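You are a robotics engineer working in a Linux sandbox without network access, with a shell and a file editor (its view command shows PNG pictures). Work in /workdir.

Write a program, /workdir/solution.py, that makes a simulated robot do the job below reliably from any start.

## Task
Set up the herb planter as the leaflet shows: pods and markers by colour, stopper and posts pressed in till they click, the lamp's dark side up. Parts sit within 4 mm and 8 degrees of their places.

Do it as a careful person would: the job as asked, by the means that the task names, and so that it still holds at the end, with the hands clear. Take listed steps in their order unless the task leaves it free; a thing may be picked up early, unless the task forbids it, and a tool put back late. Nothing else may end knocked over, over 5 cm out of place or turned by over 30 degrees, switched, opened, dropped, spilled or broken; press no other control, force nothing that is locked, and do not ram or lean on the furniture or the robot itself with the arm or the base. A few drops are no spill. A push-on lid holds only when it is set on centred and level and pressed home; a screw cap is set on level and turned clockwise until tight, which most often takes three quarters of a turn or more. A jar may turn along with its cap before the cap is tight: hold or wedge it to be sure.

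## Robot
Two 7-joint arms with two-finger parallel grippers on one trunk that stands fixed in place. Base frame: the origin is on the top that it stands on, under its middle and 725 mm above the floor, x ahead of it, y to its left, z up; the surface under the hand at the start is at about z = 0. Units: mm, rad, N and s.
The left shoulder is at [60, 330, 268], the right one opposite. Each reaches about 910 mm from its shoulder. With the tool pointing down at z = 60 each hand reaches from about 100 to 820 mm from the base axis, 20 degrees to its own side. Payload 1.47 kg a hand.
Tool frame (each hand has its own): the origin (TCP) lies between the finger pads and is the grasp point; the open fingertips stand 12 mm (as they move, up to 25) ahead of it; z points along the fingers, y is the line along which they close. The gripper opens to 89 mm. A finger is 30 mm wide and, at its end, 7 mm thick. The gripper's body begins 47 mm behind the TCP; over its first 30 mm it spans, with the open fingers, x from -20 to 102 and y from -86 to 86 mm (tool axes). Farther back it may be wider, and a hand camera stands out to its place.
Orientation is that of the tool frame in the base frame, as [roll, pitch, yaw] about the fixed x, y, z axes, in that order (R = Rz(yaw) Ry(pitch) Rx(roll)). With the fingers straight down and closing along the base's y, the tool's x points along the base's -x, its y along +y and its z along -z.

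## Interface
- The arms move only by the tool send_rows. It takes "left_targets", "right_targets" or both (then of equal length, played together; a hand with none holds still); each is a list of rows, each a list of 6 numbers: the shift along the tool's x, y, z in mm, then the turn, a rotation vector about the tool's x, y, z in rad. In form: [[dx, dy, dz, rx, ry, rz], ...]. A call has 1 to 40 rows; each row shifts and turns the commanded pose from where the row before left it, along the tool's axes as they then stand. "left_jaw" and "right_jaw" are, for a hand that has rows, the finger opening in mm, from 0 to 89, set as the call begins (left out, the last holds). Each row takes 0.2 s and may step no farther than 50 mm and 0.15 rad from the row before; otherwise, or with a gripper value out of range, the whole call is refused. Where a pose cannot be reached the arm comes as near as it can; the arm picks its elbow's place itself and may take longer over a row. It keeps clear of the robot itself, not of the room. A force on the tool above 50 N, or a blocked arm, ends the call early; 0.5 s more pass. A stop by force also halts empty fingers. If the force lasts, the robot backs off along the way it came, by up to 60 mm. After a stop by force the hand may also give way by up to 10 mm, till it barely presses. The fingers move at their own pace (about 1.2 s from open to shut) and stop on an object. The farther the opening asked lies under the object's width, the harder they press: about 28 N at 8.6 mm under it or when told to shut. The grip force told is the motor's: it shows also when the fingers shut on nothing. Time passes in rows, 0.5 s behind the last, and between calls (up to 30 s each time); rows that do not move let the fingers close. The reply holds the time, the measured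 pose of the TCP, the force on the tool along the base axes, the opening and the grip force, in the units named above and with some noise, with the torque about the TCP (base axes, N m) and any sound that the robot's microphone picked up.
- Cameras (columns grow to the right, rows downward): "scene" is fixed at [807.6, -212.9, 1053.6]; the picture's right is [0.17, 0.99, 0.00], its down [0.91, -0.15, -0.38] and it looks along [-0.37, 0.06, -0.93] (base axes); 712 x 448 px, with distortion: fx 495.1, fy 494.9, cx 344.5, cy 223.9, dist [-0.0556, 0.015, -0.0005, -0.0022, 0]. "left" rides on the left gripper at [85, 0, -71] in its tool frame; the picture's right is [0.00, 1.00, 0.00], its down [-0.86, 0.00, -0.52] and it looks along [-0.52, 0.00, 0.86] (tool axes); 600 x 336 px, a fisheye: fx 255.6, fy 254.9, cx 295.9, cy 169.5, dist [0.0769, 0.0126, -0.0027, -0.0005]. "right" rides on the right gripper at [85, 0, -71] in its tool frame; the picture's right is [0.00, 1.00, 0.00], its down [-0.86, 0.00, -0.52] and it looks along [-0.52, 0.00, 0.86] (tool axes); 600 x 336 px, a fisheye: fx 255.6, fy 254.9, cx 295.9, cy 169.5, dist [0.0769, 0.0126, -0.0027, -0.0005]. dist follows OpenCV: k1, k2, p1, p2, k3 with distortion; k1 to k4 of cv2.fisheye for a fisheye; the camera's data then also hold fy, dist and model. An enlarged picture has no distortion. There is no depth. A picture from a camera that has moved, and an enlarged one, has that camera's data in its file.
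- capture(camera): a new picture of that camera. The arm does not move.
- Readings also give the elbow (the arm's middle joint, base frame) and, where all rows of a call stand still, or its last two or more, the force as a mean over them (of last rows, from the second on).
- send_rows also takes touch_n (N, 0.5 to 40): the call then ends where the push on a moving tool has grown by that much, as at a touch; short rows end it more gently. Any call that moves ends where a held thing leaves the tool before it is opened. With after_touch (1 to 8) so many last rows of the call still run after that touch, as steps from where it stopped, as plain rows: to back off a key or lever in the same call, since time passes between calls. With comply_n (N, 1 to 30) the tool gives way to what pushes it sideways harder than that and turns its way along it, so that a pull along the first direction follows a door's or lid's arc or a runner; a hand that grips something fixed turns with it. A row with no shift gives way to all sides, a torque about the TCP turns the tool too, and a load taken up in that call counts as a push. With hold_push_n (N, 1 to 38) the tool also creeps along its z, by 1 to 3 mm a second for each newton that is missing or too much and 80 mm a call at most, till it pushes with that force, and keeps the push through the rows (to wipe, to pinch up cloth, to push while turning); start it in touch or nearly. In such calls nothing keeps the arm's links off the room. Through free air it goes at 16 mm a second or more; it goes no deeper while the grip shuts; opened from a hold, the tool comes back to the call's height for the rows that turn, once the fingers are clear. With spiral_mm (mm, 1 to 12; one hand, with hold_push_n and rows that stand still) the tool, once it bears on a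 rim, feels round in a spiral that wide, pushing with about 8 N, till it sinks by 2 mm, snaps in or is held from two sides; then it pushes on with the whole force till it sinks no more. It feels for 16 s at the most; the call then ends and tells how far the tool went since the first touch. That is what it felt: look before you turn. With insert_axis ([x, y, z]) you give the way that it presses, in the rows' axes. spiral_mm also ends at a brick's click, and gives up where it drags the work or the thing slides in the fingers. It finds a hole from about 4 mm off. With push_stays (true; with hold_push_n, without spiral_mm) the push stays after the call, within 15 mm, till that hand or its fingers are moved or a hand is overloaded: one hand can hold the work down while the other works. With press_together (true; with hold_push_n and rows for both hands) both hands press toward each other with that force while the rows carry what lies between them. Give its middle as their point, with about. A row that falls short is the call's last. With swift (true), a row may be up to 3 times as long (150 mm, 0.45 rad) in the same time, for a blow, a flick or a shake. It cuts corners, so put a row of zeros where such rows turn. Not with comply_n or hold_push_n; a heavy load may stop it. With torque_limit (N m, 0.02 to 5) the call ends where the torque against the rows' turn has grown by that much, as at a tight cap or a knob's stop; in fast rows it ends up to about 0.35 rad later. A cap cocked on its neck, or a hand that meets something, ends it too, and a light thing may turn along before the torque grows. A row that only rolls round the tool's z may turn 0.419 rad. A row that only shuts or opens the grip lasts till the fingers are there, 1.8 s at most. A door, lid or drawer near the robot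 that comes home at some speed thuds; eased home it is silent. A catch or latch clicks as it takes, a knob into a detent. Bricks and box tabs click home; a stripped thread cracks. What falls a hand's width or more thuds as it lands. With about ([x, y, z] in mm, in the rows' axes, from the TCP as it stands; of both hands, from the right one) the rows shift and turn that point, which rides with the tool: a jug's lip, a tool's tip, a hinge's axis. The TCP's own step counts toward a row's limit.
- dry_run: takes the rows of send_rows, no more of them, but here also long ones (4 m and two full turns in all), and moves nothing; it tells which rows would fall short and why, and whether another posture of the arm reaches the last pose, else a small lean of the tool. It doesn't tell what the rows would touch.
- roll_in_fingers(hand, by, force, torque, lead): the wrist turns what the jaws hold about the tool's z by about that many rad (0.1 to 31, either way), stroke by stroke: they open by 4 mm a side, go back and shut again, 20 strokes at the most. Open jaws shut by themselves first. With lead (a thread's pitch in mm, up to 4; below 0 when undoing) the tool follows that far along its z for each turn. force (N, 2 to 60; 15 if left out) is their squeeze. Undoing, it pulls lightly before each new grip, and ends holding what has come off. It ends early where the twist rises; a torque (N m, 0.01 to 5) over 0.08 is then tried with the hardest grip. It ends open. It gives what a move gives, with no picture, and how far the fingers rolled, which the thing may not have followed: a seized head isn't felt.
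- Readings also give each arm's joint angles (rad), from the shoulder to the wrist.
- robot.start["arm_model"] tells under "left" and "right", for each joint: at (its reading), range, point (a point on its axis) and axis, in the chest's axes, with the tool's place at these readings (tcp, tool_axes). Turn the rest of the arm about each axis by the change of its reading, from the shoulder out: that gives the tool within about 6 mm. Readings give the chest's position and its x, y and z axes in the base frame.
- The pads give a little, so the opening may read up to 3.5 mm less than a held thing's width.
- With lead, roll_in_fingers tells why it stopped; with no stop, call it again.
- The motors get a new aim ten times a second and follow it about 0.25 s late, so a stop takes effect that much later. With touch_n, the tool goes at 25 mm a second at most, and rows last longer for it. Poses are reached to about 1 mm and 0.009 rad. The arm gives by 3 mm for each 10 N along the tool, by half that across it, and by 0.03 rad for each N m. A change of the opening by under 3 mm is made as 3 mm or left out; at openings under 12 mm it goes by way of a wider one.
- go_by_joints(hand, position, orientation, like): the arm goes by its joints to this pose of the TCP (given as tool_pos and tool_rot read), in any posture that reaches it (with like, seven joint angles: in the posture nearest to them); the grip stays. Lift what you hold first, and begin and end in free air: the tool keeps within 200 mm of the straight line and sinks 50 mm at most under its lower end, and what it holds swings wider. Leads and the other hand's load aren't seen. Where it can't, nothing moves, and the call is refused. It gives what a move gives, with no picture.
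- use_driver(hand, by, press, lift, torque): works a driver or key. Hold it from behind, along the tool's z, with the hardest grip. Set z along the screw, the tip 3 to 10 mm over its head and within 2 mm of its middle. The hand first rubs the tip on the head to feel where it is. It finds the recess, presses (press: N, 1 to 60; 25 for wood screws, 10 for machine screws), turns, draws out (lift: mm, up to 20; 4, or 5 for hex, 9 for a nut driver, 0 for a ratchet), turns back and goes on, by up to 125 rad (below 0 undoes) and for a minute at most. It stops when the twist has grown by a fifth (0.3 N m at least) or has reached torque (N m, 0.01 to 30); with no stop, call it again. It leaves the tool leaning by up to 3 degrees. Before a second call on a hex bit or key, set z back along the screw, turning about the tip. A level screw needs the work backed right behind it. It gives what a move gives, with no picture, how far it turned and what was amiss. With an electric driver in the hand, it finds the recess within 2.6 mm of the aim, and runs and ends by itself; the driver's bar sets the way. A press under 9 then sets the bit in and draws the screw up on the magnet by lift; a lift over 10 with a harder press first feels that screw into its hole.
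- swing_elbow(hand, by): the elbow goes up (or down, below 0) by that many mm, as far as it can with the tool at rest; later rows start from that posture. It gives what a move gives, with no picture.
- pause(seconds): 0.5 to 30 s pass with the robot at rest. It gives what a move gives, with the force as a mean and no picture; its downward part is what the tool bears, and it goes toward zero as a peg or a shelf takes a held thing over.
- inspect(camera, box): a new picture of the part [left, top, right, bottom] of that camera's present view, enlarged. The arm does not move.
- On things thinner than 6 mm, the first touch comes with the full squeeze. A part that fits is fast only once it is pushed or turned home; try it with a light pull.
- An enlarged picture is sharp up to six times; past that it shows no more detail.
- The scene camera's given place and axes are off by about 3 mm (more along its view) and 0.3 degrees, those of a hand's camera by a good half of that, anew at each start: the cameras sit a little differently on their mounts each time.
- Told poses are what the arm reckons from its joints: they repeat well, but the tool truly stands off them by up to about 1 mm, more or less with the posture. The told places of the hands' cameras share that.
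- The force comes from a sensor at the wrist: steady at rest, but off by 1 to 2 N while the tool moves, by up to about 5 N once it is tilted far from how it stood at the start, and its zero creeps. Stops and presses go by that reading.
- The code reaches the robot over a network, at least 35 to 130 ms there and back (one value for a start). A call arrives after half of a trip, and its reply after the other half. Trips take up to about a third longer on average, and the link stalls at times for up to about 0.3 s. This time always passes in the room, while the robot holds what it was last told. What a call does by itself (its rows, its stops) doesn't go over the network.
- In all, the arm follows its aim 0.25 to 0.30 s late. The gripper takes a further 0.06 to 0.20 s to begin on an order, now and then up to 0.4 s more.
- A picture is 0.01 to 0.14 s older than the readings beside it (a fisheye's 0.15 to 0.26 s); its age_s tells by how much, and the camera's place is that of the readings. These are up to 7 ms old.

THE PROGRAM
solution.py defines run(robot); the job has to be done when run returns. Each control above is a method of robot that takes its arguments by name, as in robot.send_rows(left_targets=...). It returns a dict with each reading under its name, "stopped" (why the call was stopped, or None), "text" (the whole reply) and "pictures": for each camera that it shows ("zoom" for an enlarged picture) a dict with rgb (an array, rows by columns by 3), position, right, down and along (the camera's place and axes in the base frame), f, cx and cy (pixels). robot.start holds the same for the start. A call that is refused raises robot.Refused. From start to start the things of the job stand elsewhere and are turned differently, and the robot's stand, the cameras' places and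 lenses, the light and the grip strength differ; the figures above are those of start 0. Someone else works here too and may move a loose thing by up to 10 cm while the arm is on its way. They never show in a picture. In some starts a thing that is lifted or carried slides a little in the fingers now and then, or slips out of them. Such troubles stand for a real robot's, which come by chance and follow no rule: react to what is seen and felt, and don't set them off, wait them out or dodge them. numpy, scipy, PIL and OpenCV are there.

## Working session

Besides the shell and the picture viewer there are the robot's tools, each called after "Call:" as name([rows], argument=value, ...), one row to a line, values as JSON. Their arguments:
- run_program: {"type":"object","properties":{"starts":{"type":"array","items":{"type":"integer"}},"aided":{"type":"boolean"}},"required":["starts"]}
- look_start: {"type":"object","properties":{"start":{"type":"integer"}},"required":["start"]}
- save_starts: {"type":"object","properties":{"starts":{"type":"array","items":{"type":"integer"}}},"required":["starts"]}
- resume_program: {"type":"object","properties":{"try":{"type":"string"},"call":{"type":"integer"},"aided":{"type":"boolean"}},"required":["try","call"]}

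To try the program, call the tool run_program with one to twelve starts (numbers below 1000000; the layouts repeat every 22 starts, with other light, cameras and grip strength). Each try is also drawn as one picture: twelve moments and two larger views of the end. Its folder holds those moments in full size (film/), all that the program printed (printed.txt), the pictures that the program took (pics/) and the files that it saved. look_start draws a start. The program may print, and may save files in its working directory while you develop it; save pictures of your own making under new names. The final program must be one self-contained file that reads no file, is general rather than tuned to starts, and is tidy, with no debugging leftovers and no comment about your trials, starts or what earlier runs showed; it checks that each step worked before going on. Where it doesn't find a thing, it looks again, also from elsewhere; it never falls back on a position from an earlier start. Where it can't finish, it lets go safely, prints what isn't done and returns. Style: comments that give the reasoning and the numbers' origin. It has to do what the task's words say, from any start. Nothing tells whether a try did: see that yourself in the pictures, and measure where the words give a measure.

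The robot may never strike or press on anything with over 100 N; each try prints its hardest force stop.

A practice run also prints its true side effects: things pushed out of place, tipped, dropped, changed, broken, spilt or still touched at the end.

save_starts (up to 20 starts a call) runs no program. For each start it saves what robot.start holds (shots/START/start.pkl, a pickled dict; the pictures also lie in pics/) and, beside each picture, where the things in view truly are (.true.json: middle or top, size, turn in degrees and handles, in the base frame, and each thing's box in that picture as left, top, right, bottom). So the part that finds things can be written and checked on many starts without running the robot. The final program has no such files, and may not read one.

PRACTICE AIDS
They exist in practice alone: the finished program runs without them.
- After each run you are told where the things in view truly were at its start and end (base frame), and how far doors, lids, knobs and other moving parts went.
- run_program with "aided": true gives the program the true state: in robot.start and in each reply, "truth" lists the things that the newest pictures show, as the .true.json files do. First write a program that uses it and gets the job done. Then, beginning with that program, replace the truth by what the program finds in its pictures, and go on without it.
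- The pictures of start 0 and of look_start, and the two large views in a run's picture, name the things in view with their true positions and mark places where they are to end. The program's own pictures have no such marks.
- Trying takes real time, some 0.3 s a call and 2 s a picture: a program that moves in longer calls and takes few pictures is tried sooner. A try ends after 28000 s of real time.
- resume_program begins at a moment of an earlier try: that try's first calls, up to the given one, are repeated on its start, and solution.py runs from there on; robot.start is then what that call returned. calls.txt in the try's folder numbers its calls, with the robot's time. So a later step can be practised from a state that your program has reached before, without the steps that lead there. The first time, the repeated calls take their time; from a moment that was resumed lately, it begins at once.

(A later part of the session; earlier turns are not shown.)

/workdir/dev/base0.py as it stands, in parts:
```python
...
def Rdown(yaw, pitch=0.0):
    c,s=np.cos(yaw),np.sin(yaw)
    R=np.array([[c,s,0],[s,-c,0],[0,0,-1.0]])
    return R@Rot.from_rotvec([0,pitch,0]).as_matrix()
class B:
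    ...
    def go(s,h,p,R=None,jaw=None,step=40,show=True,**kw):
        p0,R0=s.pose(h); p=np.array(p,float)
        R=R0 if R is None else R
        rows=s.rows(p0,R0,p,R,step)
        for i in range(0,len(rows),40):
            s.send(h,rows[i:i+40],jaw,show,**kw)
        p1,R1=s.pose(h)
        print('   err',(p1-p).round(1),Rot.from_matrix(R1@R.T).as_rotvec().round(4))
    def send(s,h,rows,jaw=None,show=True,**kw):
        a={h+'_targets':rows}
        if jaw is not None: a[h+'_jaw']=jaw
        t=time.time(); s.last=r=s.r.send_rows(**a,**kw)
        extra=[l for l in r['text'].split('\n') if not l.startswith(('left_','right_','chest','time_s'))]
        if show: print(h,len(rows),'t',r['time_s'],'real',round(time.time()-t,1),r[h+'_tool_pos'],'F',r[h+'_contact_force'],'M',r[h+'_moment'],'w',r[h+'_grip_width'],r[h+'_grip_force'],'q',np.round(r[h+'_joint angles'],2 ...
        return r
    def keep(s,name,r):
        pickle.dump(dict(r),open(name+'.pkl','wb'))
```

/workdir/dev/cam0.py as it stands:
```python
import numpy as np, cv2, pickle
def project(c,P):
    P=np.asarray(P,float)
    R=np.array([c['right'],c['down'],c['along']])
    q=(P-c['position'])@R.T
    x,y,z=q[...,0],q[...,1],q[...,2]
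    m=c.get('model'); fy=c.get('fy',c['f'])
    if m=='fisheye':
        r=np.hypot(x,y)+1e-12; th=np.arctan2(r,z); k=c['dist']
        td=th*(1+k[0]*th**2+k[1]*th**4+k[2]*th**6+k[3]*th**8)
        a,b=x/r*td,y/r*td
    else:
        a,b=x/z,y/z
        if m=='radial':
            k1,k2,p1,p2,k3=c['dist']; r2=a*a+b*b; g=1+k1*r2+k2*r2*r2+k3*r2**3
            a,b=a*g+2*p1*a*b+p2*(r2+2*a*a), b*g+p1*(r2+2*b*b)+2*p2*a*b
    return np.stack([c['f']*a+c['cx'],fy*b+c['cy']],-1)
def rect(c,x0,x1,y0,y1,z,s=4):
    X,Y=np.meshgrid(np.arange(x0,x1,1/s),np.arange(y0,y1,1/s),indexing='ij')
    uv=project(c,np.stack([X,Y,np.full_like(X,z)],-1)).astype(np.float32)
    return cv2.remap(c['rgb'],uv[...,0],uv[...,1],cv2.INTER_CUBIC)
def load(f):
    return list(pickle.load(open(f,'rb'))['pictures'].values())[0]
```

View /workdir/tmp/a.png

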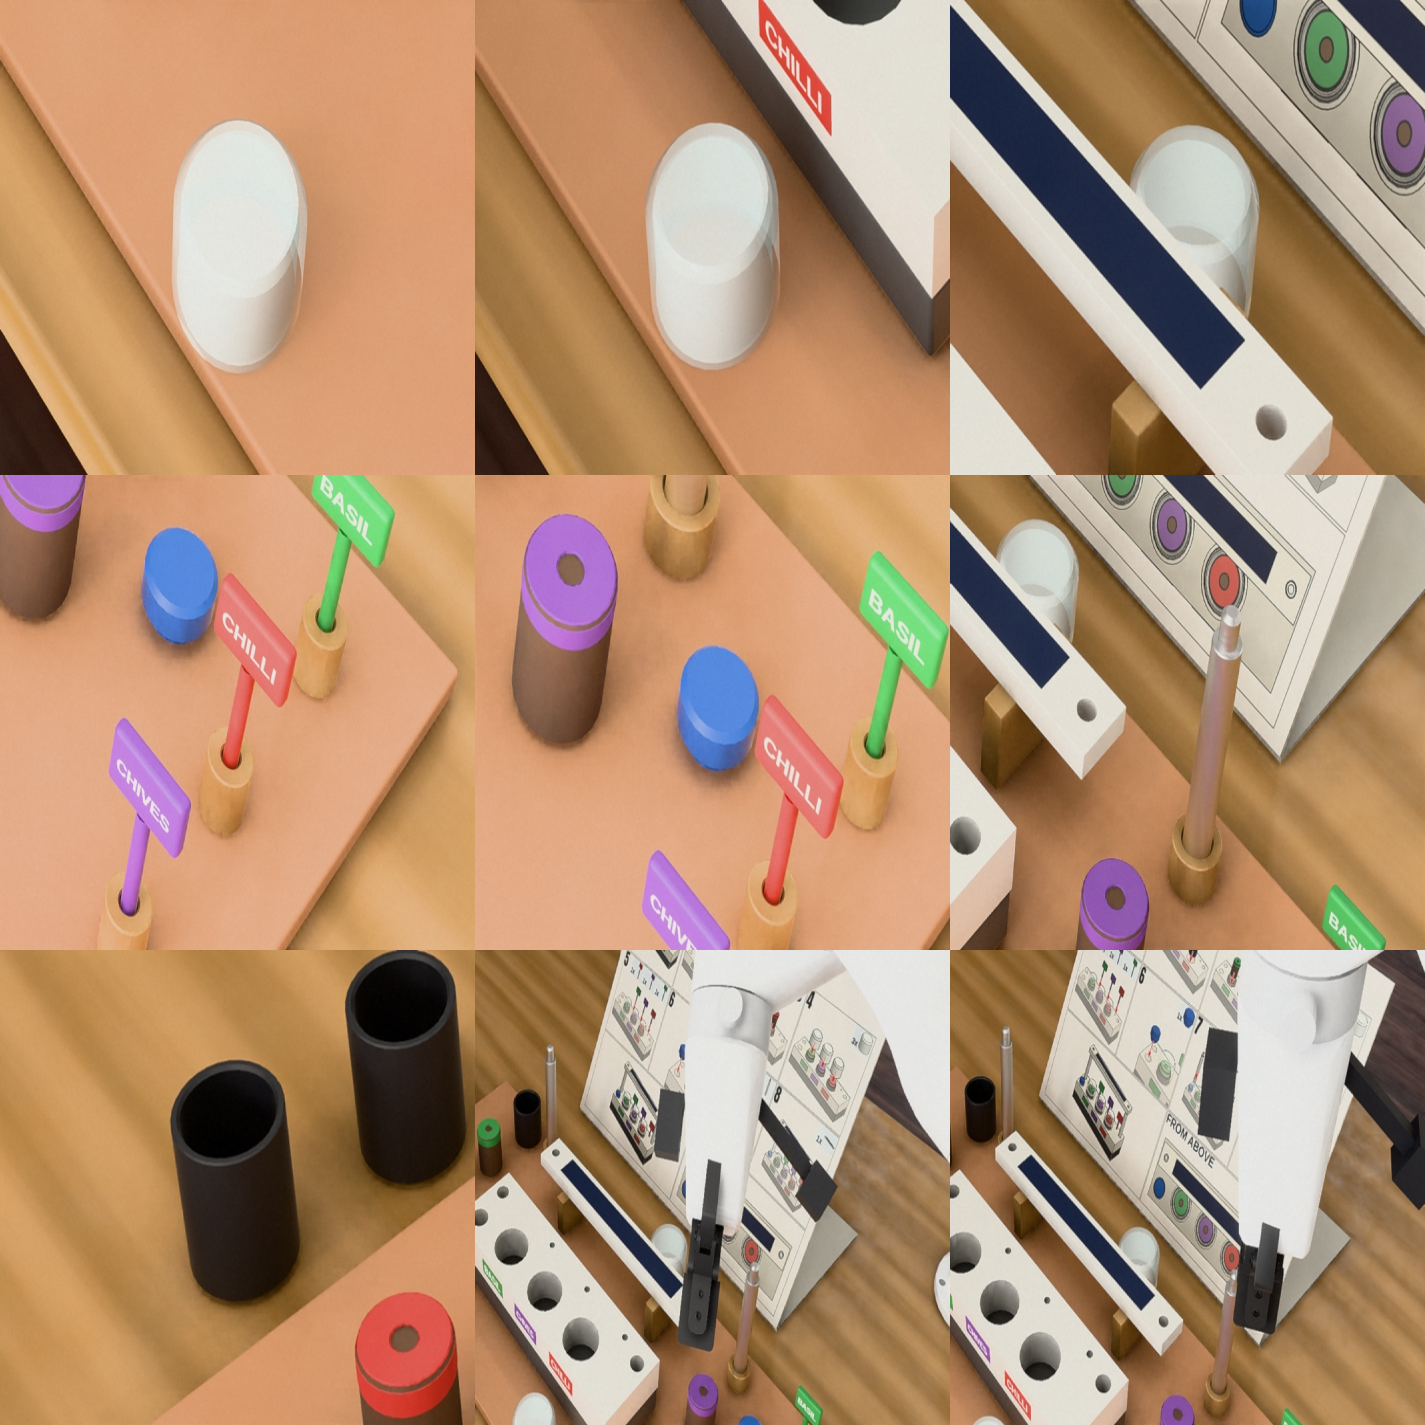

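```bash
cd /workdir; cat dev/base0.py dev/cam0.py > solution.py; cat >> solution.py <<'E'
def run(robot):
    b=B(robot)
    sc=robot.start['pictures']['scene']
    def zoom(name,P,half):
        uv=project(sc,P); d=np.linalg.norm(np.array(P)-sc['position']); h=half*sc['f']/d
        b.keep(name,robot.inspect(camera='scene',box=[int(max(0,uv[0]-h)),int(max(0,uv[1]-h)),int(min(711,uv[0]+h)),int(min(447,uv[1]+h))]))
    def gbj(h,p,R,like=None):
        t=time.time()
        kw={} if like is None else {'like':like}
        b.last=r=robot.go_by_joints(hand=h,position=list(map(float,p)),orientation=list(map(float,Rot.from_matrix(R).as_euler('xyz'))),**kw)
        print('gbj',r['time_s'],round(time.time()-t,1),r[h+'_tool_pos'],r[h+'_joint angles'],r['stopped'])
    b.go('right',[400,-450,350],Rdown(np.pi))
    P=np.array([620,200,150.]); d=P-sc['position']; d/=np.linalg.norm(d)
    z=np.array([0,0,-1.]); z-=d*(z@d); z/=np.linalg.norm(z)
    R=np.column_stack([-d,np.cross(z,-d),z])
    gbj('left',[560,250,300],Rdown(0),[0.3,0,0,1.5,0,1.5,0])
    b.go('left',P,R)
    for w in (89,60,44,20,0):
        b.send('left',[[0]*6],jaw=w)
        zoom(f'g{w}',P-z*50,90)
    b.go('left',[560,250,300],Rdown(0))
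    yaw=np.radians(89)
    def grab(name,xy,z,yaw,w,lift):
        R=Rdown(yaw)
        b.go('left',[*xy,240],R,jaw=w)
        b.go('left',[*xy,z+40],R)
        b.go('left',[*xy,z+40],R)
        b.keep(name+'_pre',robot.inspect(camera='left',box=[146,36,446,335]))
        b.go('left',[*xy,z],R,step=10)
        b.send('left',[[0]*6],jaw=0)
        b.send('left',[[0]*6]*3)
        b.go('left',[*xy,z+lift],R,step=10)
        b.keep(name+'_held',robot.inspect(camera='left',box=[146,36,446,335]))
        zoom(name,[*xy,z+lift-30],80)
        b.go('left',[*xy,z+2],R,step=10)
        b.go('left',[*xy,z-5],R,step=2,touch_n=3)
        b.send('left',[[0]*6]*3)
        b.send('left',[[0]*6],jaw=w)
        b.go('left',[*xy,240],R)
    grab('marker',[530,257],92,yaw,30,60)
    grab('stopper',[435,209],42,yaw-np.pi/4,46,100)
    grab('post',[390,139],125,yaw-np.pi/2,40,60)
    grab('dome',[634,193],45,yaw-np.pi/2,70,60)
E
```

```text
(no output)
```

Call:
run_program(starts=[4])

```text
start 4: the program ran to its end; ended at 97 s after 74 calls; force stops 1, the hardest at 50 N; side effects: none; picture: runs/007_start4/film.png
truly, at the start (base frame, mm): herb planter middle [536.0, -43.0, 42.0], turned 89.0 degrees; seed basket middle [505.0, -429.0, 22.0], turned -135.0 degrees; green seed pod middle [463.0, -277.0, 36.0], turned 89.0 degrees; seedling dome middle [366.0, 9.0, 31.0], turned 62.0 degrees; green herb marker middle [407.0, 259.0, 52.0], turned 89.0 degrees; seed basket middle [427.0, -424.0, 22.0], turned -84.0 degrees; purple seed pod middle [469.0, 158.0, 36.0], turned 89.0 degrees; seedling dome middle [629.0, 31.0, 31.0], turned -27.0 degrees; purple herb marker middle [530.0, 257.0, 52.0], turned 89.0 degrees; seed basket middle [388.0, -276.0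, 34.0], turned 89.0 degrees; red seed pod middle [517.0, -290.0, 36.0], turned 83.0 degrees; seedling dome middle [634.0, 193.0, 31.0], turned 160.0 degrees; red herb marker middle [469.0, 258.0, 52.0], turned 89.0 degrees; grow lamp middle [416.0, -41.0, 59.0], turned 89.0 degrees; filler stopper middle [435.0, 209.0, 22.0], turned 89.0 degrees; lamp post middle [384.0, -221.0, 79.0], turned 89.0 degrees
truly, at the end (base frame, mm): herb planter middle [536.0, -45.0, 42.0], turned 89.0 degrees; seed basket middle [505.0, -429.0, 22.0], turned -135.0 degrees; green seed pod middle [464.0, -279.0, 36.0], turned 89.0 degrees; seedling dome middle [366.0, 7.0, 31.0], turned 62.0 degrees; green herb marker middle [404.0, 256.0, 52.0], turned 85.0 degrees; seed basket middle [427.0, -424.0, 22.0], turned -84.0 degrees; purple seed pod middle [469.0, 155.0, 36.0], turned 89.0 degrees; seedling dome middle [629.0, 29.0, 31.0], turned -27.0 degrees; purple herb marker middle [529.0, 255.0, 52.0], turned 89.0 degrees; seed basket middle [389.0, -278.0, 34.0], turned 89.0 degrees; red seed pod middle [517.0, -292.0, 36.0], turned 83.0 degrees; seedling dome middle [633.0, 193.0, 31.0], turned 162.0 degrees; red herb marker middle [467.0, 254.0, 52.0], turned 89.0 degrees; grow lamp middle [416.0, -44.0, 59.0], turned 89.0 degrees; filler stopper middle [434.0, 206.0, 22.0], turned 89.0 degrees; lamp post middle [384.0, -223.0, 79.0], turned 89.0 degrees
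.03, 0.01] w 50.4 27.5 q [0.26, 0.63, -0.04, 1.71, 0.03, 0.8, 0.2] None [] ["left joints allow a turn about the tool's z of: [3.84, -3.316]", 'stops so far: 1, the hardest at 50 N']
left 3 t 87.5 real 2.6 [633.9, 193.8, 45.0] F [-0.1, -0.3, 0.0] M [0.06, -0.03, 0.01] w 50.4 27.2 q [0.26, 0.63, -0.04, 1.71, 0.03, 0.8, 0.2] None [] ["left joints allow a turn about the tool's z of: [3.84, -3.316]", 'stops so far: 1, the hardest at 50 N']
left 7 t 89.6 real 2.4 [633.7, 193.4, 105.3] F [0.0, 0.1, -0.2] M [-0.01, -0.01, 0.0] w 50.4 27.4 q [0.26, 0.53, -0.04, 1.68, 0.03, 0.93, 0.2] None [] ["left joints allow a turn about the tool's z of: [3.84, -3.316]", 'stops so far: 1, the hardest at 50 N']
   err [-0.3  0.4  0.3] [-0.0016  0.002  -0.0015]
left 6 t 91.6 real 2.0 [634.4, 192.8, 46.7] F [-0.4, 0.0, 0.1] M [0.01, -0.05, 0.01] w 50.4 27.0 q [0.27, 0.62, -0.04, 1.71, 0.02, 0.8, 0.2] None [] ["left joints allow a turn about the tool's z of: [3.84, -3.316]", 'stops so far: 1, the hardest at 50 N']
   err [ 0.4 -0.2 -0.3] [ 0.0055 -0.0031  0.0005]
left 4 t 92.9 real 2.2 [634.2, 192.4, 45.0] F [-0.2, -0.3, 0.3] M [0.03, -0.03, 0.01] w 50.4 27.2 q [0.26, 0.63, -0.04, 1.71, 0.03, 0.8, 0.2] stopped in row 3 (left hand): the force on the tool changed by as much as was asked; the commanded pose now lies on the row's line, as far along as the tool got [] ["left joints allow a turn about the tool's z of: [3.84, -3.316]", 'stops so far: 1, the hardest at 50 N', "stopped in row 3 (left hand): the force on the tool changed by as much as was asked; the commanded pose now lies on the row's line, as far along as the tool got"]
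   err [ 0.2 -0.6  5. ] [ 0.0016 -0.     -0.0015]
left 3 t 94.1 real 2.2 [634.2, 192.5, 45.0] F [0.0, -0.5, 0.4] M [0.03, 0.04, 0.01] w 50.4 27.5 q [0.26, 0.63, -0.04, 1.71, 0.03, 0.8, 0.2] None [] ["left joints allow a turn about the tool's z of: [3.84, -3.316]", 'stops so far: 1, the hardest at 50 N']
left 1 t 95.3 real 1.4 [634.2, 192.5, 44.9] F [0.1, -0.3, -0.1] M [0.05, 0.02, 0.01] w 70.3 0.1 q [0.26, 0.63, -0.04, 1.71, 0.03, 0.8, 0.2] None [] ["left joints allow a turn about the tool's z of: [3.84, -3.316]", 'stops so far: 1, the hardest at 50 N']
left 5 t 97.1 real 1.0 [634.0, 193.2, 239.8] F [-0.1, -0.2, 0.2] M [0.03, -0.02, 0.01] w 70.3 0.1 q [0.26, 0.41, -0.04, 1.47, 0.01, 1.26, 0.21] None [] ["left joints allow a turn about the tool's z of: [3.491, -2.967]", 'stops so far: 1, the hardest at 50 N']
   err [ 0.   0.2 -0.2] [ 0.0016 -0.     -0.0015]
```

```bash
cd /workdir; sed -e 's/q \[[^]]*\]//' -e 's/\["left joints allow[^"]*"//' -e "s/, 'stops so far[^']*'//" runs/007_start4/printed.txt | grep -v err | cut -c1-260 | sed -n 2,42p; python - <<'E'
import sys; sys.path.insert(0,'dev')
from cam0 import *
L=lambda n: load(f'runs/007_start4/{n}.pkl')['rgb']
cv2.imwrite('tmp/a.png',np.vstack([np.hstack([L(n) for n in r]) for r in (['g89','g44'],['marker','stopper'],['post','dome'])])[:,:,::-1])
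cv2.imwrite('tmp/b.png',cv2.resize(np.vstack([np.hstack([L(n+s) for n in ['marker','stopper','post','dome']]) for s in ('_pre','_held')])[:,:,::-1],None,fx=.66,fy=.66,interpolation=cv2.INTER_AREA))
E
```

```text
gbj 6.9 2.0 [560.0, 249.9, 299.9] [0.232, 0.094, -0.077, 1.721, 0.007, 1.328, 0.157] None
left 9 t 9.4 real 1.8 [620.8, 200.0, 149.8] F [-0.3, -2.0, 1.6] M [0.0, 0.16, 0.22] w 88.8 0.1  None [] ]
left 1 t 10.3 real 0.5 [620.6, 200.2, 150.0] F [-0.1, -1.9, 1.7] M [-0.02, 0.19, 0.23] w 88.8 0.0  None [] ]
left 1 t 11.8 real 0.8 [620.7, 200.2, 150.0] F [-0.4, -2.1, 1.6] M [0.01, 0.15, 0.22] w 60.0 0.1  None [] ]
left 1 t 13.1 real 0.6 [620.7, 200.2, 150.0] F [-0.2, -2.2, 1.6] M [0.01, 0.17, 0.25] w 43.9 0.0  None [] ]
left 1 t 14.6 real 0.8 [620.7, 200.2, 149.9] F [0.0, -2.3, 1.7] M [0.01, 0.2, 0.27] w 19.9 0.0  None [] ]
left 1 t 15.9 real 0.7 [620.7, 200.2, 149.9] F [-0.1, -2.1, 1.5] M [0.02, 0.17, 0.25] w 0.0 22.9  None [] ]
left 9 t 18.7 real 1.8 [559.7, 250.6, 300.3] F [0.1, 0.2, -0.6] M [-0.01, 0.03, -0.01] w 0.0 22.5  None [] ]
left 12 t 21.8 real 1.9 [530.3, 256.5, 239.8] F [0.2, 0.3, 0.1] M [-0.05, 0.0, 0.0] w 30.0 0.0  None [] ]
left 3 t 23.0 real 0.6 [530.2, 256.9, 133.0] F [0.1, -0.2, 0.1] M [0.04, 0.01, 0.01] w 30.0 0.0  None [] ]
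left 1 t 23.8 real 0.5 [529.6, 257.2, 131.2] F [0.0, -0.2, 0.1] M [0.04, 0.0, 0.0] w 30.0 0.0  None [] ]
left 4 t 25.3 real 0.7 [529.9, 257.4, 91.6] F [0.2, 0.3, 0.1] M [-0.04, 0.04, 0.0] w 30.0 0.1  None [] ]
left 1 t 26.7 real 1.6 [530.2, 257.6, 91.9] F [0.6, -0.2, -0.1] M [0.04, -0.05, 0.0] w 6.0 27.5  None [] ]
left 3 t 28.0 real 2.1 [530.2, 257.6, 91.9] F [1.0, -0.2, 0.3] M [0.03, -0.07, 0.0] w 6.0 27.2  None [] ]
left 7 t 30.0 real 2.7 [530.2, 256.7, 152.2] F [-0.3, 0.1, 0.0] M [-0.02, -0.03, 0.0] w 6.0 26.9  None [] ]
left 6 t 32.1 real 2.3 [530.3, 256.8, 94.0] F [0.7, 1.6, 0.2] M [0.09, -0.1, 0.0] w 6.0 26.6  None [] ]
left 4 t 33.5 real 2.6 [530.4, 256.8, 91.8] F [0.6, 0.4, 0.4] M [0.06, -0.05, 0.0] w 6.0 27.5  stopped in row 4 (left hand): the force on the tool changed by as much as was asked; the commanded pose now lies on the row's line, as far along as the tool got [] ,
left 3 t 34.7 real 2.2 [530.5, 257.0, 91.8] F [1.8, 1.8, 0.0] M [0.11, -0.17, 0.0] w 6.0 26.7  None [] ]
left 1 t 35.9 real 1.9 [529.8, 256.3, 91.8] F [-0.1, -0.2, -0.2] M [0.03, -0.01, 0.01] w 30.0 0.0  None [] ]
left 4 t 37.4 real 1.9 [530.7, 257.0, 239.9] F [-0.1, 0.2, -0.5] M [-0.03, 0.0, 0.0] w 30.0 0.0  None [] ]
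left 6 t 39.2 real 1.1 [435.1, 209.3, 240.8] F [0.3, 0.1, 0.0] M [-0.01, 0.04, 0.0] w 46.1 0.1  None [] ]
left 4 t 40.6 real 0.9 [435.6, 208.6, 82.1] F [0.2, -0.1, 0.0] M [0.01, 0.02, 0.0] w 46.1 0.0  None [] ]
left 1 t 41.4 real 0.5 [435.0, 209.1, 81.8] F [-0.2, 0.0, -0.2] M [0.01, -0.02, 0.0] w 46.1 0.1  None [] ]
left 4 t 42.9 real 1.8 [441.3, 205.3, 57.9] F [-0.3, -6.5, 29.8] M [1.32, 1.03, 0.24] w 46.8 2.9  None [] ]
left 1 t 44.4 real 2.8 [436.9, 211.4, 57.4] F [0.3, -0.4, 1.6] M [0.04, 0.08, 0.01] w 0.0 22.7  stopped in row 1 (left hand): the force on the tool passed its limit at 50 N (the readings are from after the stop); the commanded pose is now the measured one [] ,
left 3 t 45.6 real 2.1 [436.8, 211.3, 57.8] F [-0.2, -0.4, 0.7] M [0.06, -0.03, 0.01] w 6.0 0.0  None [] ]
left 9 t 48.1 real 2.5 [434.3, 209.3, 142.6] F [-0.5, -0.3, -0.3] M [0.04, -0.07, -0.01] w 6.0 0.0  None [] ]
left 10 t 51.4 real 3.3 [439.4, 206.2, 56.5] F [-5.3, -1.0, 27.5] M [0.42, 0.39, 0.11] w 0.0 12.3  None [] ]
left 11 t 52.3 real 1.7 [439.4, 206.1, 57.5] F [0.2, -0.8, 3.6] M [0.16, 0.09, 0.02] w 5.5 0.0  stopped in row 1 (left hand): the force on the tool changed by as much as was asked; the commanded pose now lies on the row's line, as far along as the tool got [] 
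left 3 t 53.5 real 1.8 [439.4, 206.1, 57.4] F [0.0, -0.8, 3.9] M [0.16, 0.06, 0.02] w 5.5 0.0  None [] ]
left 1 t 54.9 real 2.9 [441.0, 203.7, 59.1] F [2.6, -5.0, 3.5] M [0.34, 0.2, 0.04] w 44.9 0.0  None [] ]
left 5 t 56.7 real 1.7 [433.2, 213.3, 237.9] F [0.0, 0.0, -0.3] M [0.01, 0.0, 0.0] w 45.6 0.1  None [] ]
left 6 t 58.5 real 1.0 [389.7, 138.0, 239.4] F [-0.1, 0.1, -0.1] M [-0.02, -0.01, 0.01] w 39.6 0.1  None [] ]
left 2 t 59.5 real 0.9 [391.4, 138.8, 169.1] F [-0.2, 0.4, 6.7] M [0.1, -0.05, 0.02] w 40.3 0.7  None [] ]
left 1 t 60.3 real 1.7 [390.7, 139.6, 164.4] F [-0.5, 2.9, 6.4] M [0.08, -0.04, 0.02] w 41.5 2.2  None [] ]
left 4 t 62.0 real 3.3 [389.1, 141.3, 122.7] F [-0.3, 6.6, 3.1] M [-0.1, -0.01, 0.04] w 45.6 4.1  None [] ]
left 1 t 67.7 real 10.0 [389.1, 143.0, 123.1] F [0.2, 10.5, 5.8] M [-0.27, -0.01, 0.04] w 37.2 14.4  None [] ]
left 3 t 68.9 real 2.4 [389.2, 142.9, 123.2] F [0.0, 10.5, 6.0] M [-0.32, -0.03, 0.04] w 37.2 14.5  None [] ]
left 7 t 70.3 real 2.7 [388.1, 136.2, 165.5] F [-0.2, -0.4, 0.0] M [0.08, -0.02, 0.0] w 32.4 17.9  stopped in row 6 (left hand): the held thing left the tool; the commanded pose is now the measured one [] , 'stopped in row 6 (left hand): the held thing left th
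left 4 t 72.0 real 2.4 [393.8, 137.0, 136.8] F [-0.4, -0.3, 17.0] M [0.28, -0.05, 0.01] w 32.9 18.0  None [] ]
left 9 t 73.2 real 2.1 [393.3, 137.3, 136.8] F [0.0, -0.1, 0.6] M [0.01, 0.0, 0.01] w 32.9 17.8  stopped in row 3 (left hand): the force on the tool changed by as much as was asked; the commanded pose now lies on the row's line, as far along as the tool got []
```

View /workdir/tmp/a.png

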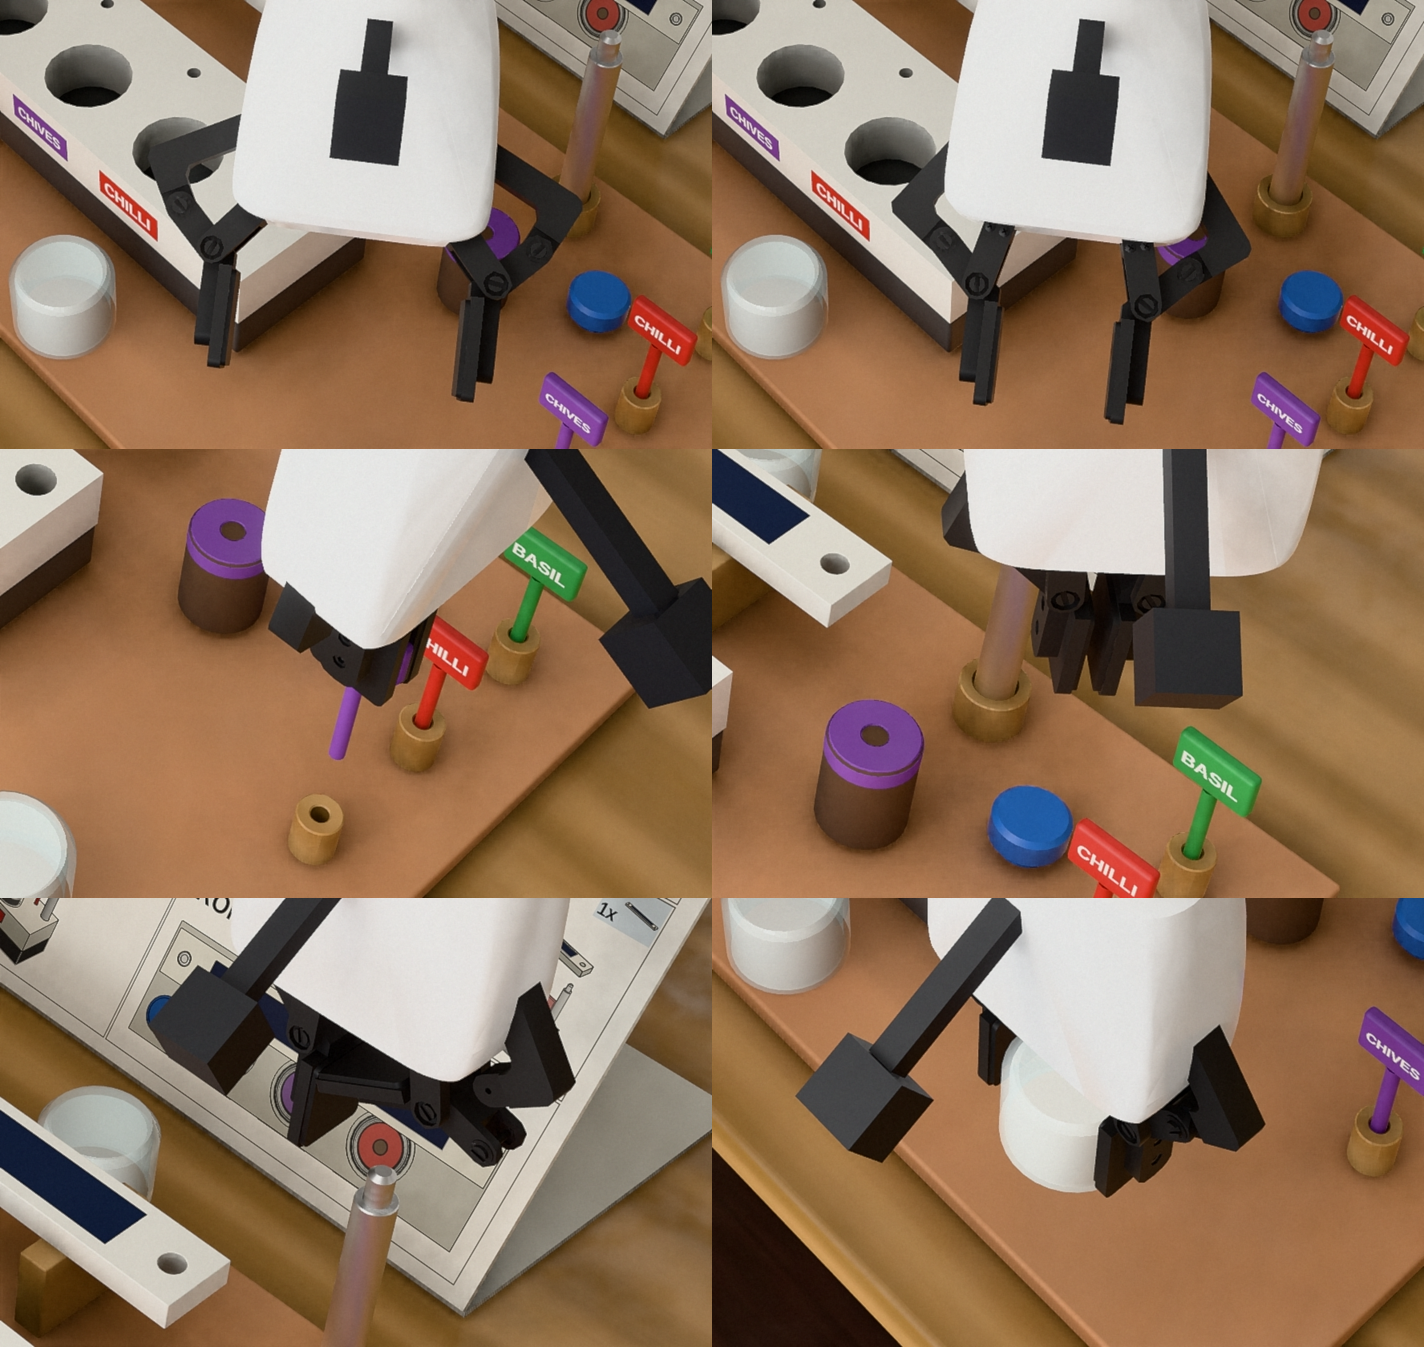

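View /workdir/tmp/b.png

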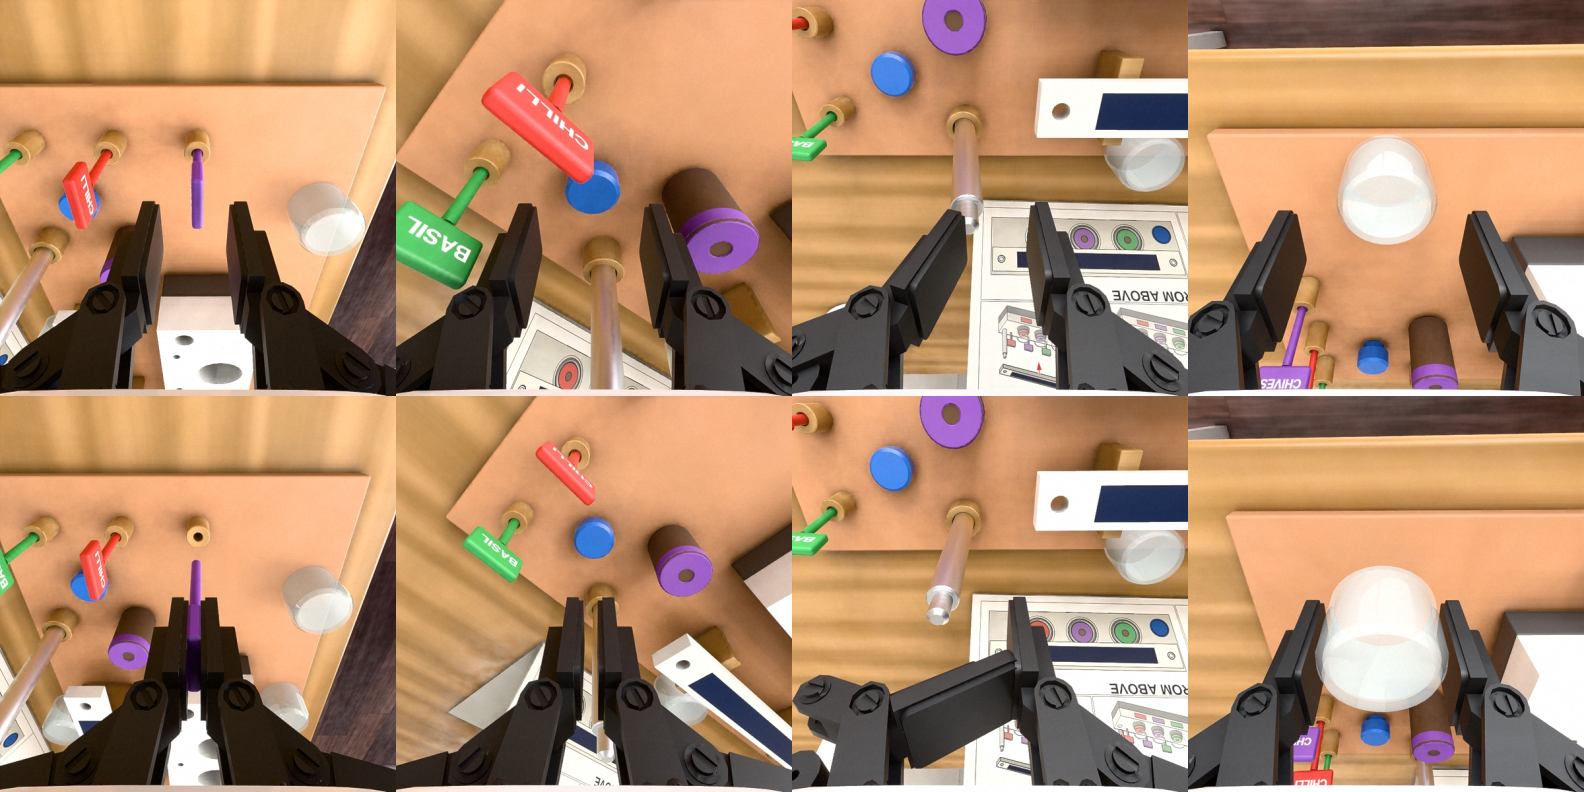

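```bash
cd /workdir; cat >> dev/cam0.py <<'E'
def plane(c,o,ex,ey,x0,x1,y0,y1,s=4,grid=10,gamma=1.0):
    X,Y=np.meshgrid(np.arange(x0,x1,1/s),np.arange(y0,y1,1/s))
    uv=project(c,np.array(o)+X[...,None]*np.array(ex)+Y[...,None]*np.array(ey)).astype(np.float32)
    im=cv2.remap(c['rgb'],uv[...,0],uv[...,1],cv2.INTER_CUBIC)
    im=np.ascontiguousarray((255*(im/255.)**gamma).astype(np.uint8)[:,:,::-1]); ov=im.copy()
    for x in range(-1000,1000,grid):
        if x0<=x<x1:
            cv2.line(ov,(int((x-x0)*s),0),(int((x-x0)*s),10000),(255,255,0) if x else (0,0,255),1)
            if x%(2*grid)==0: cv2.putText(im,str(x),(int((x-x0)*s)+1,10),0,0.35,(0,255,0),1);cv2.putText(ov,str(x),(int((x-x0)*s)+1,10),0,0.35,(0,255,0),1)
        if y0<=x<y1:
            cv2.line(ov,(0,int((x-y0)*s)),(10000,int((x-y0)*s)),(255,255,0) if x else (0,0,255),1)
            cv2.putText(im,str(x),(0,int((x-y0)*s)-1),0,0.35,(0,255,0),1);cv2.putText(ov,str(x),(0,int((x-y0)*s)-1),0,0.35,(0,255,0),1)
    return cv2.addWeighted(im,.65,ov,.35,0)
E
python - <<'E'
import sys; sys.path.insert(0,'dev')
from cam0 import *
from scipy.spatial.transform import Rotation as Rot
def G(f,ax,x0,x1):
    d=pickle.load(open(f,'rb')); R=Rot.from_euler('xyz',d['left_tool_rot']).as_matrix()
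    return plane(d['pictures']['zoom'],d['left_tool_pos'],R[:,ax],R[:,2],x0,x1,-170,40,s=3.5,gamma=0.6)
a=np.hstack([G('runs/007_start4/g89.pkl',1,-100,100),G('runs/007_start4/g44.pkl',1,-100,100)])
b=np.hstack([G('runs/007_start4/g0.pkl',1,-100,100),G('runs/006_start4/gs.pkl',0,-80,120)])
cv2.imwrite('tmp/a.png',np.vstack([a,b]))
E
```

```text
Traceback (most recent call last):
  File "<stdin>", line 7, in <module>
  File "<stdin>", line 5, in G
KeyError: 'left_tool_rot'
```

View /workdir/tmp/a.png

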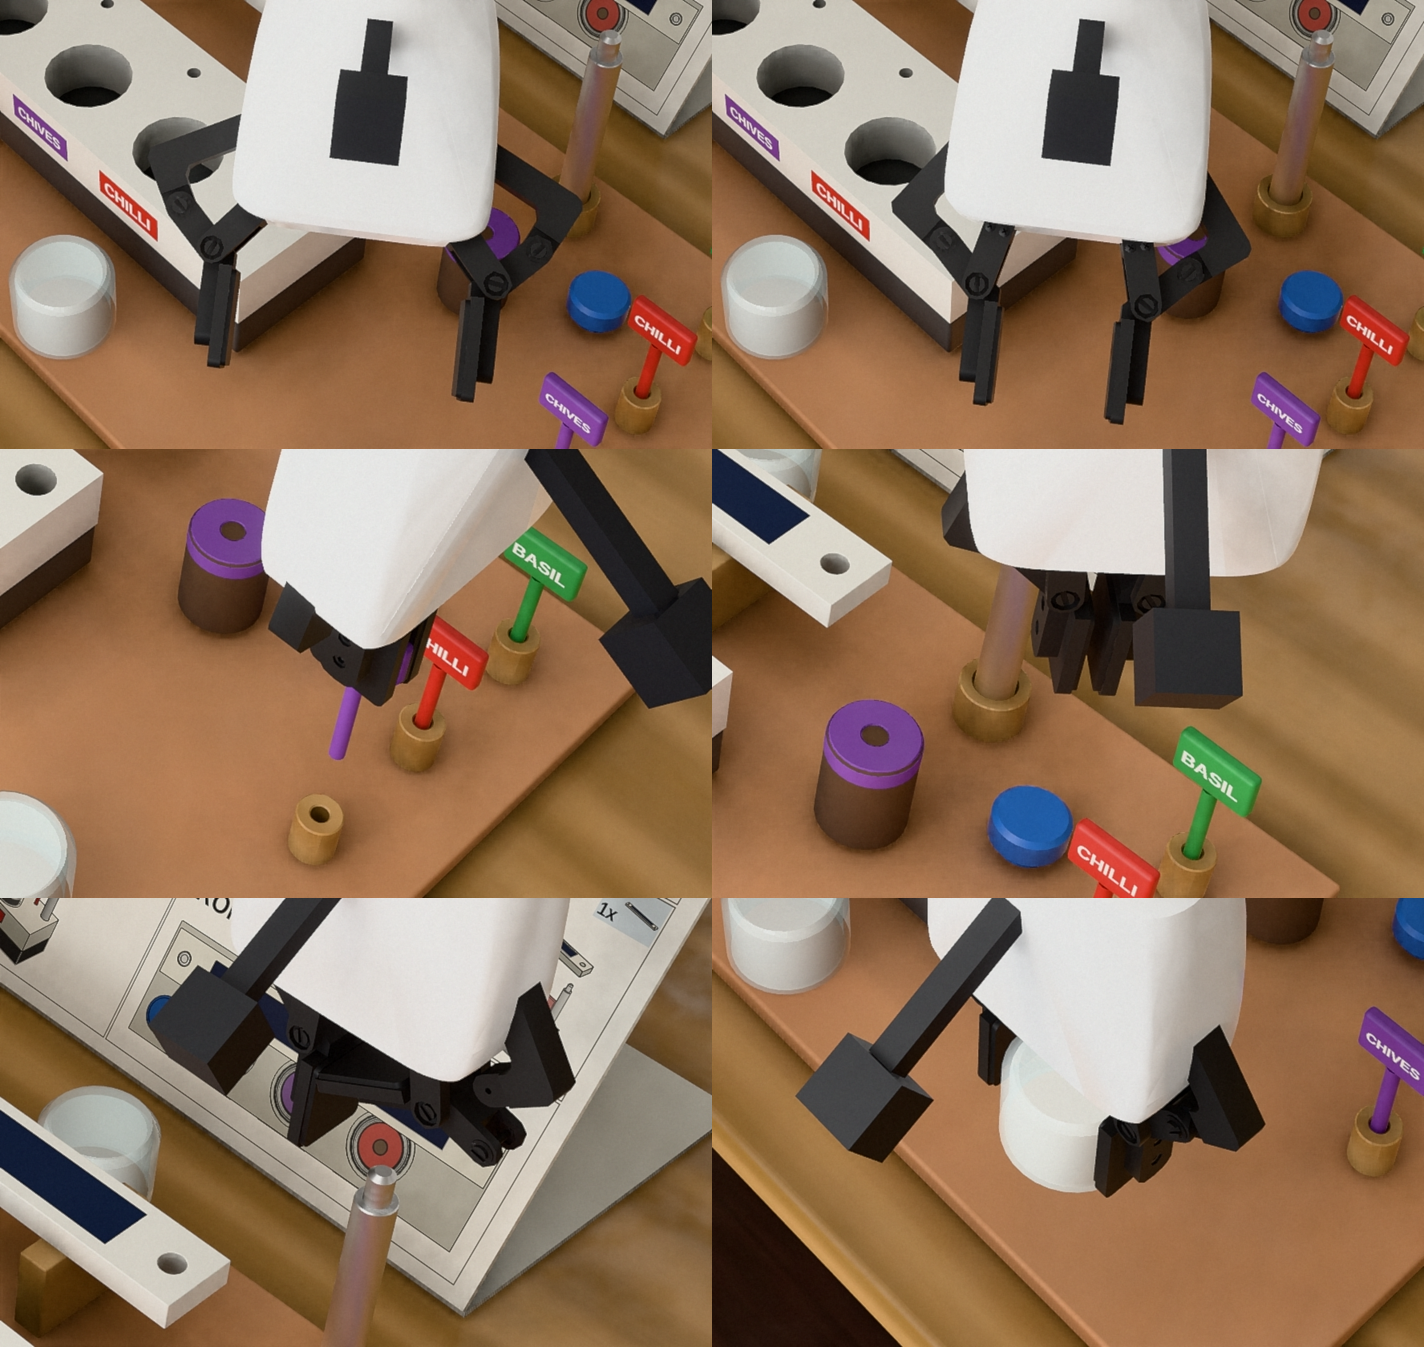

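```bash
cd /workdir; rm tmp/a.png; python - <<'E'
import sys; sys.path.insert(0,'dev')
from cam0 import *
from scipy.spatial.transform import Rotation as Rot
def G(f,ax,x0,x1,P,turn=0):
    c=load(f); P=np.array(P,float); d=P-c['position']; d/=np.linalg.norm(d)
    z=np.array([0,0,-1.]); z-=d*(z@d); z/=np.linalg.norm(z)
    R=np.column_stack([-d,np.cross(z,-d),z])@Rot.from_rotvec([0,0,turn]).as_matrix()
    return plane(c,P,R[:,ax],R[:,2],x0,x1,-150 if ax else -260,40,s=3.5,gamma=0.6)
a=np.vstack([G('runs/007_start4/g89.pkl',1,-100,100,[620.7,200.2,150]),G('runs/007_start4/g20.pkl',1,-100,100,[620.7,200.2,150])[-385:]])
b=G('runs/006_start4/gs.pkl',0,-80,120,[560,200,250],-np.pi/2)
cv2.imwrite('tmp/a.png',np.hstack([a,b]))
E
```

```text
(no output)
```

View /workdir/tmp/a.png

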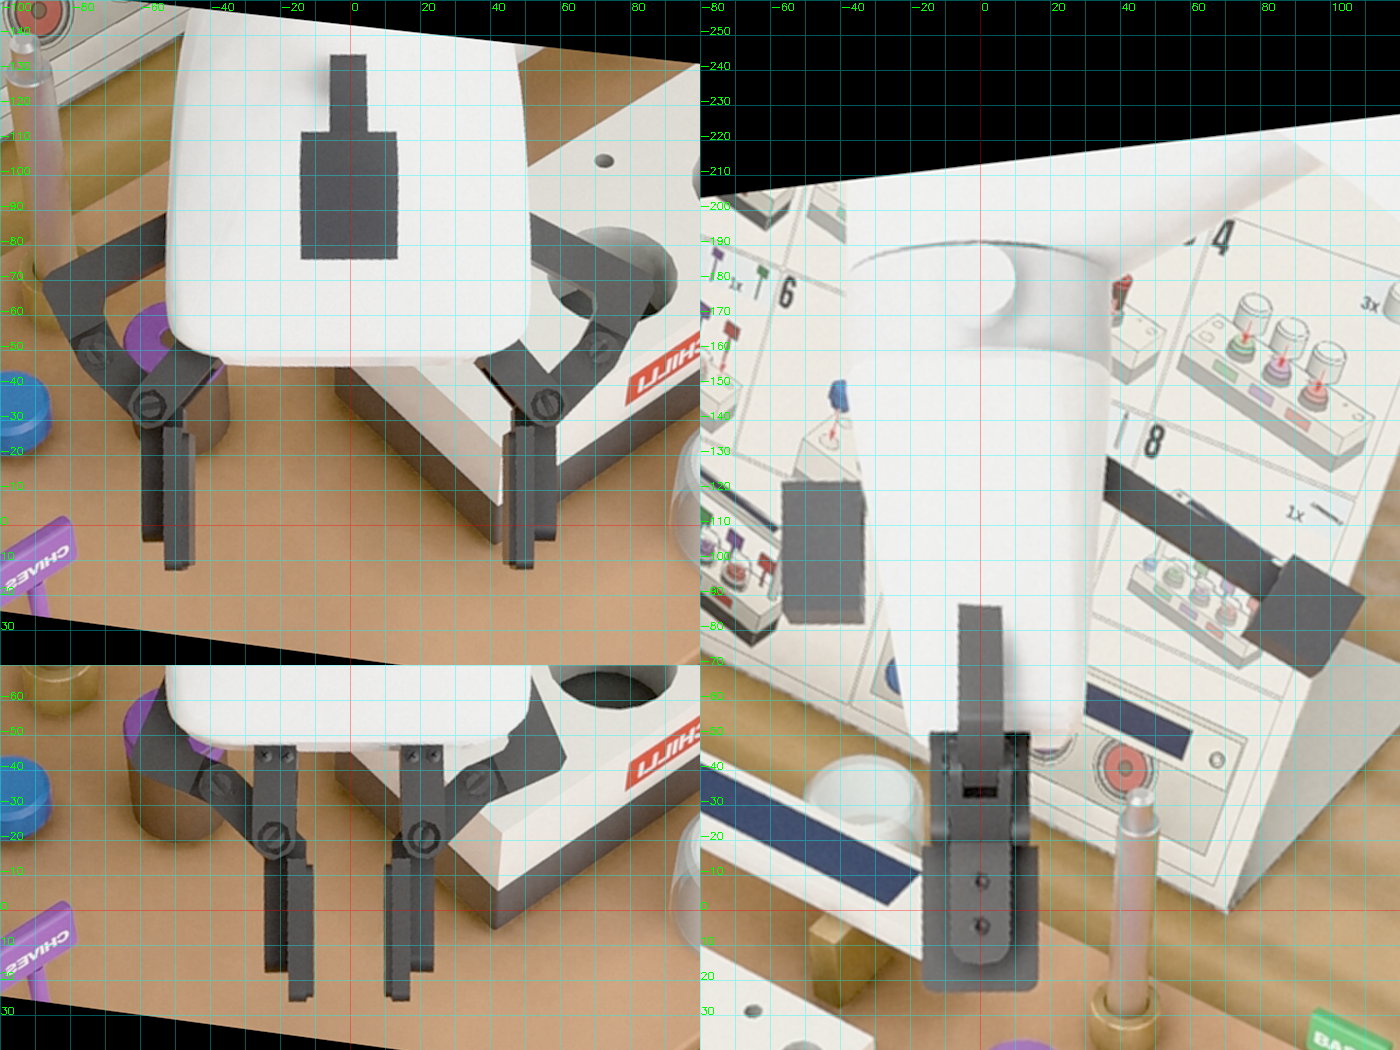

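```bash
cd /workdir; rm tmp/a.png; python - <<'E'
import sys; sys.path.insert(0,'dev')
from cam0 import *
def V(f,P,w,z0,z1,s,ex=None):
    c=load(f); P=np.array(P,float); d=P-c['position']; 
    if ex is None: ex=np.cross(d,[0,0,1]); ex/=np.linalg.norm(ex)
    return plane(c,P,ex,[0,0,-1],-w,w,-z1,-z0,s=s,grid=5)
r='runs/006_start4/'
a=np.hstack([V(r+'o11.pkl',[634,193,12],30,-20,60,7),V(r+'o6.pkl',[469,158,12],22,-15,65,7),V(r+'o14.pkl',[435,209,12],20,-25,55,7),V(r+'o8.pkl',[530,257,12],20,5,85,7,[0,1,0])])
b=np.hstack([V(r+'post.pkl',[390,139,12],18,-15,65,7),V(r+'post.pkl',[390,139,12],14,65,145,7),V(r+'o1.pkl',[505,-429,0],28,-18,62,7),V('runs/007_start4/marker.pkl',[530.2,256.7,72],32,-55,25,7)])
cv2.imwrite('tmp/a.png',np.vstack([a,b]))
E
```

```text
(no output)
```

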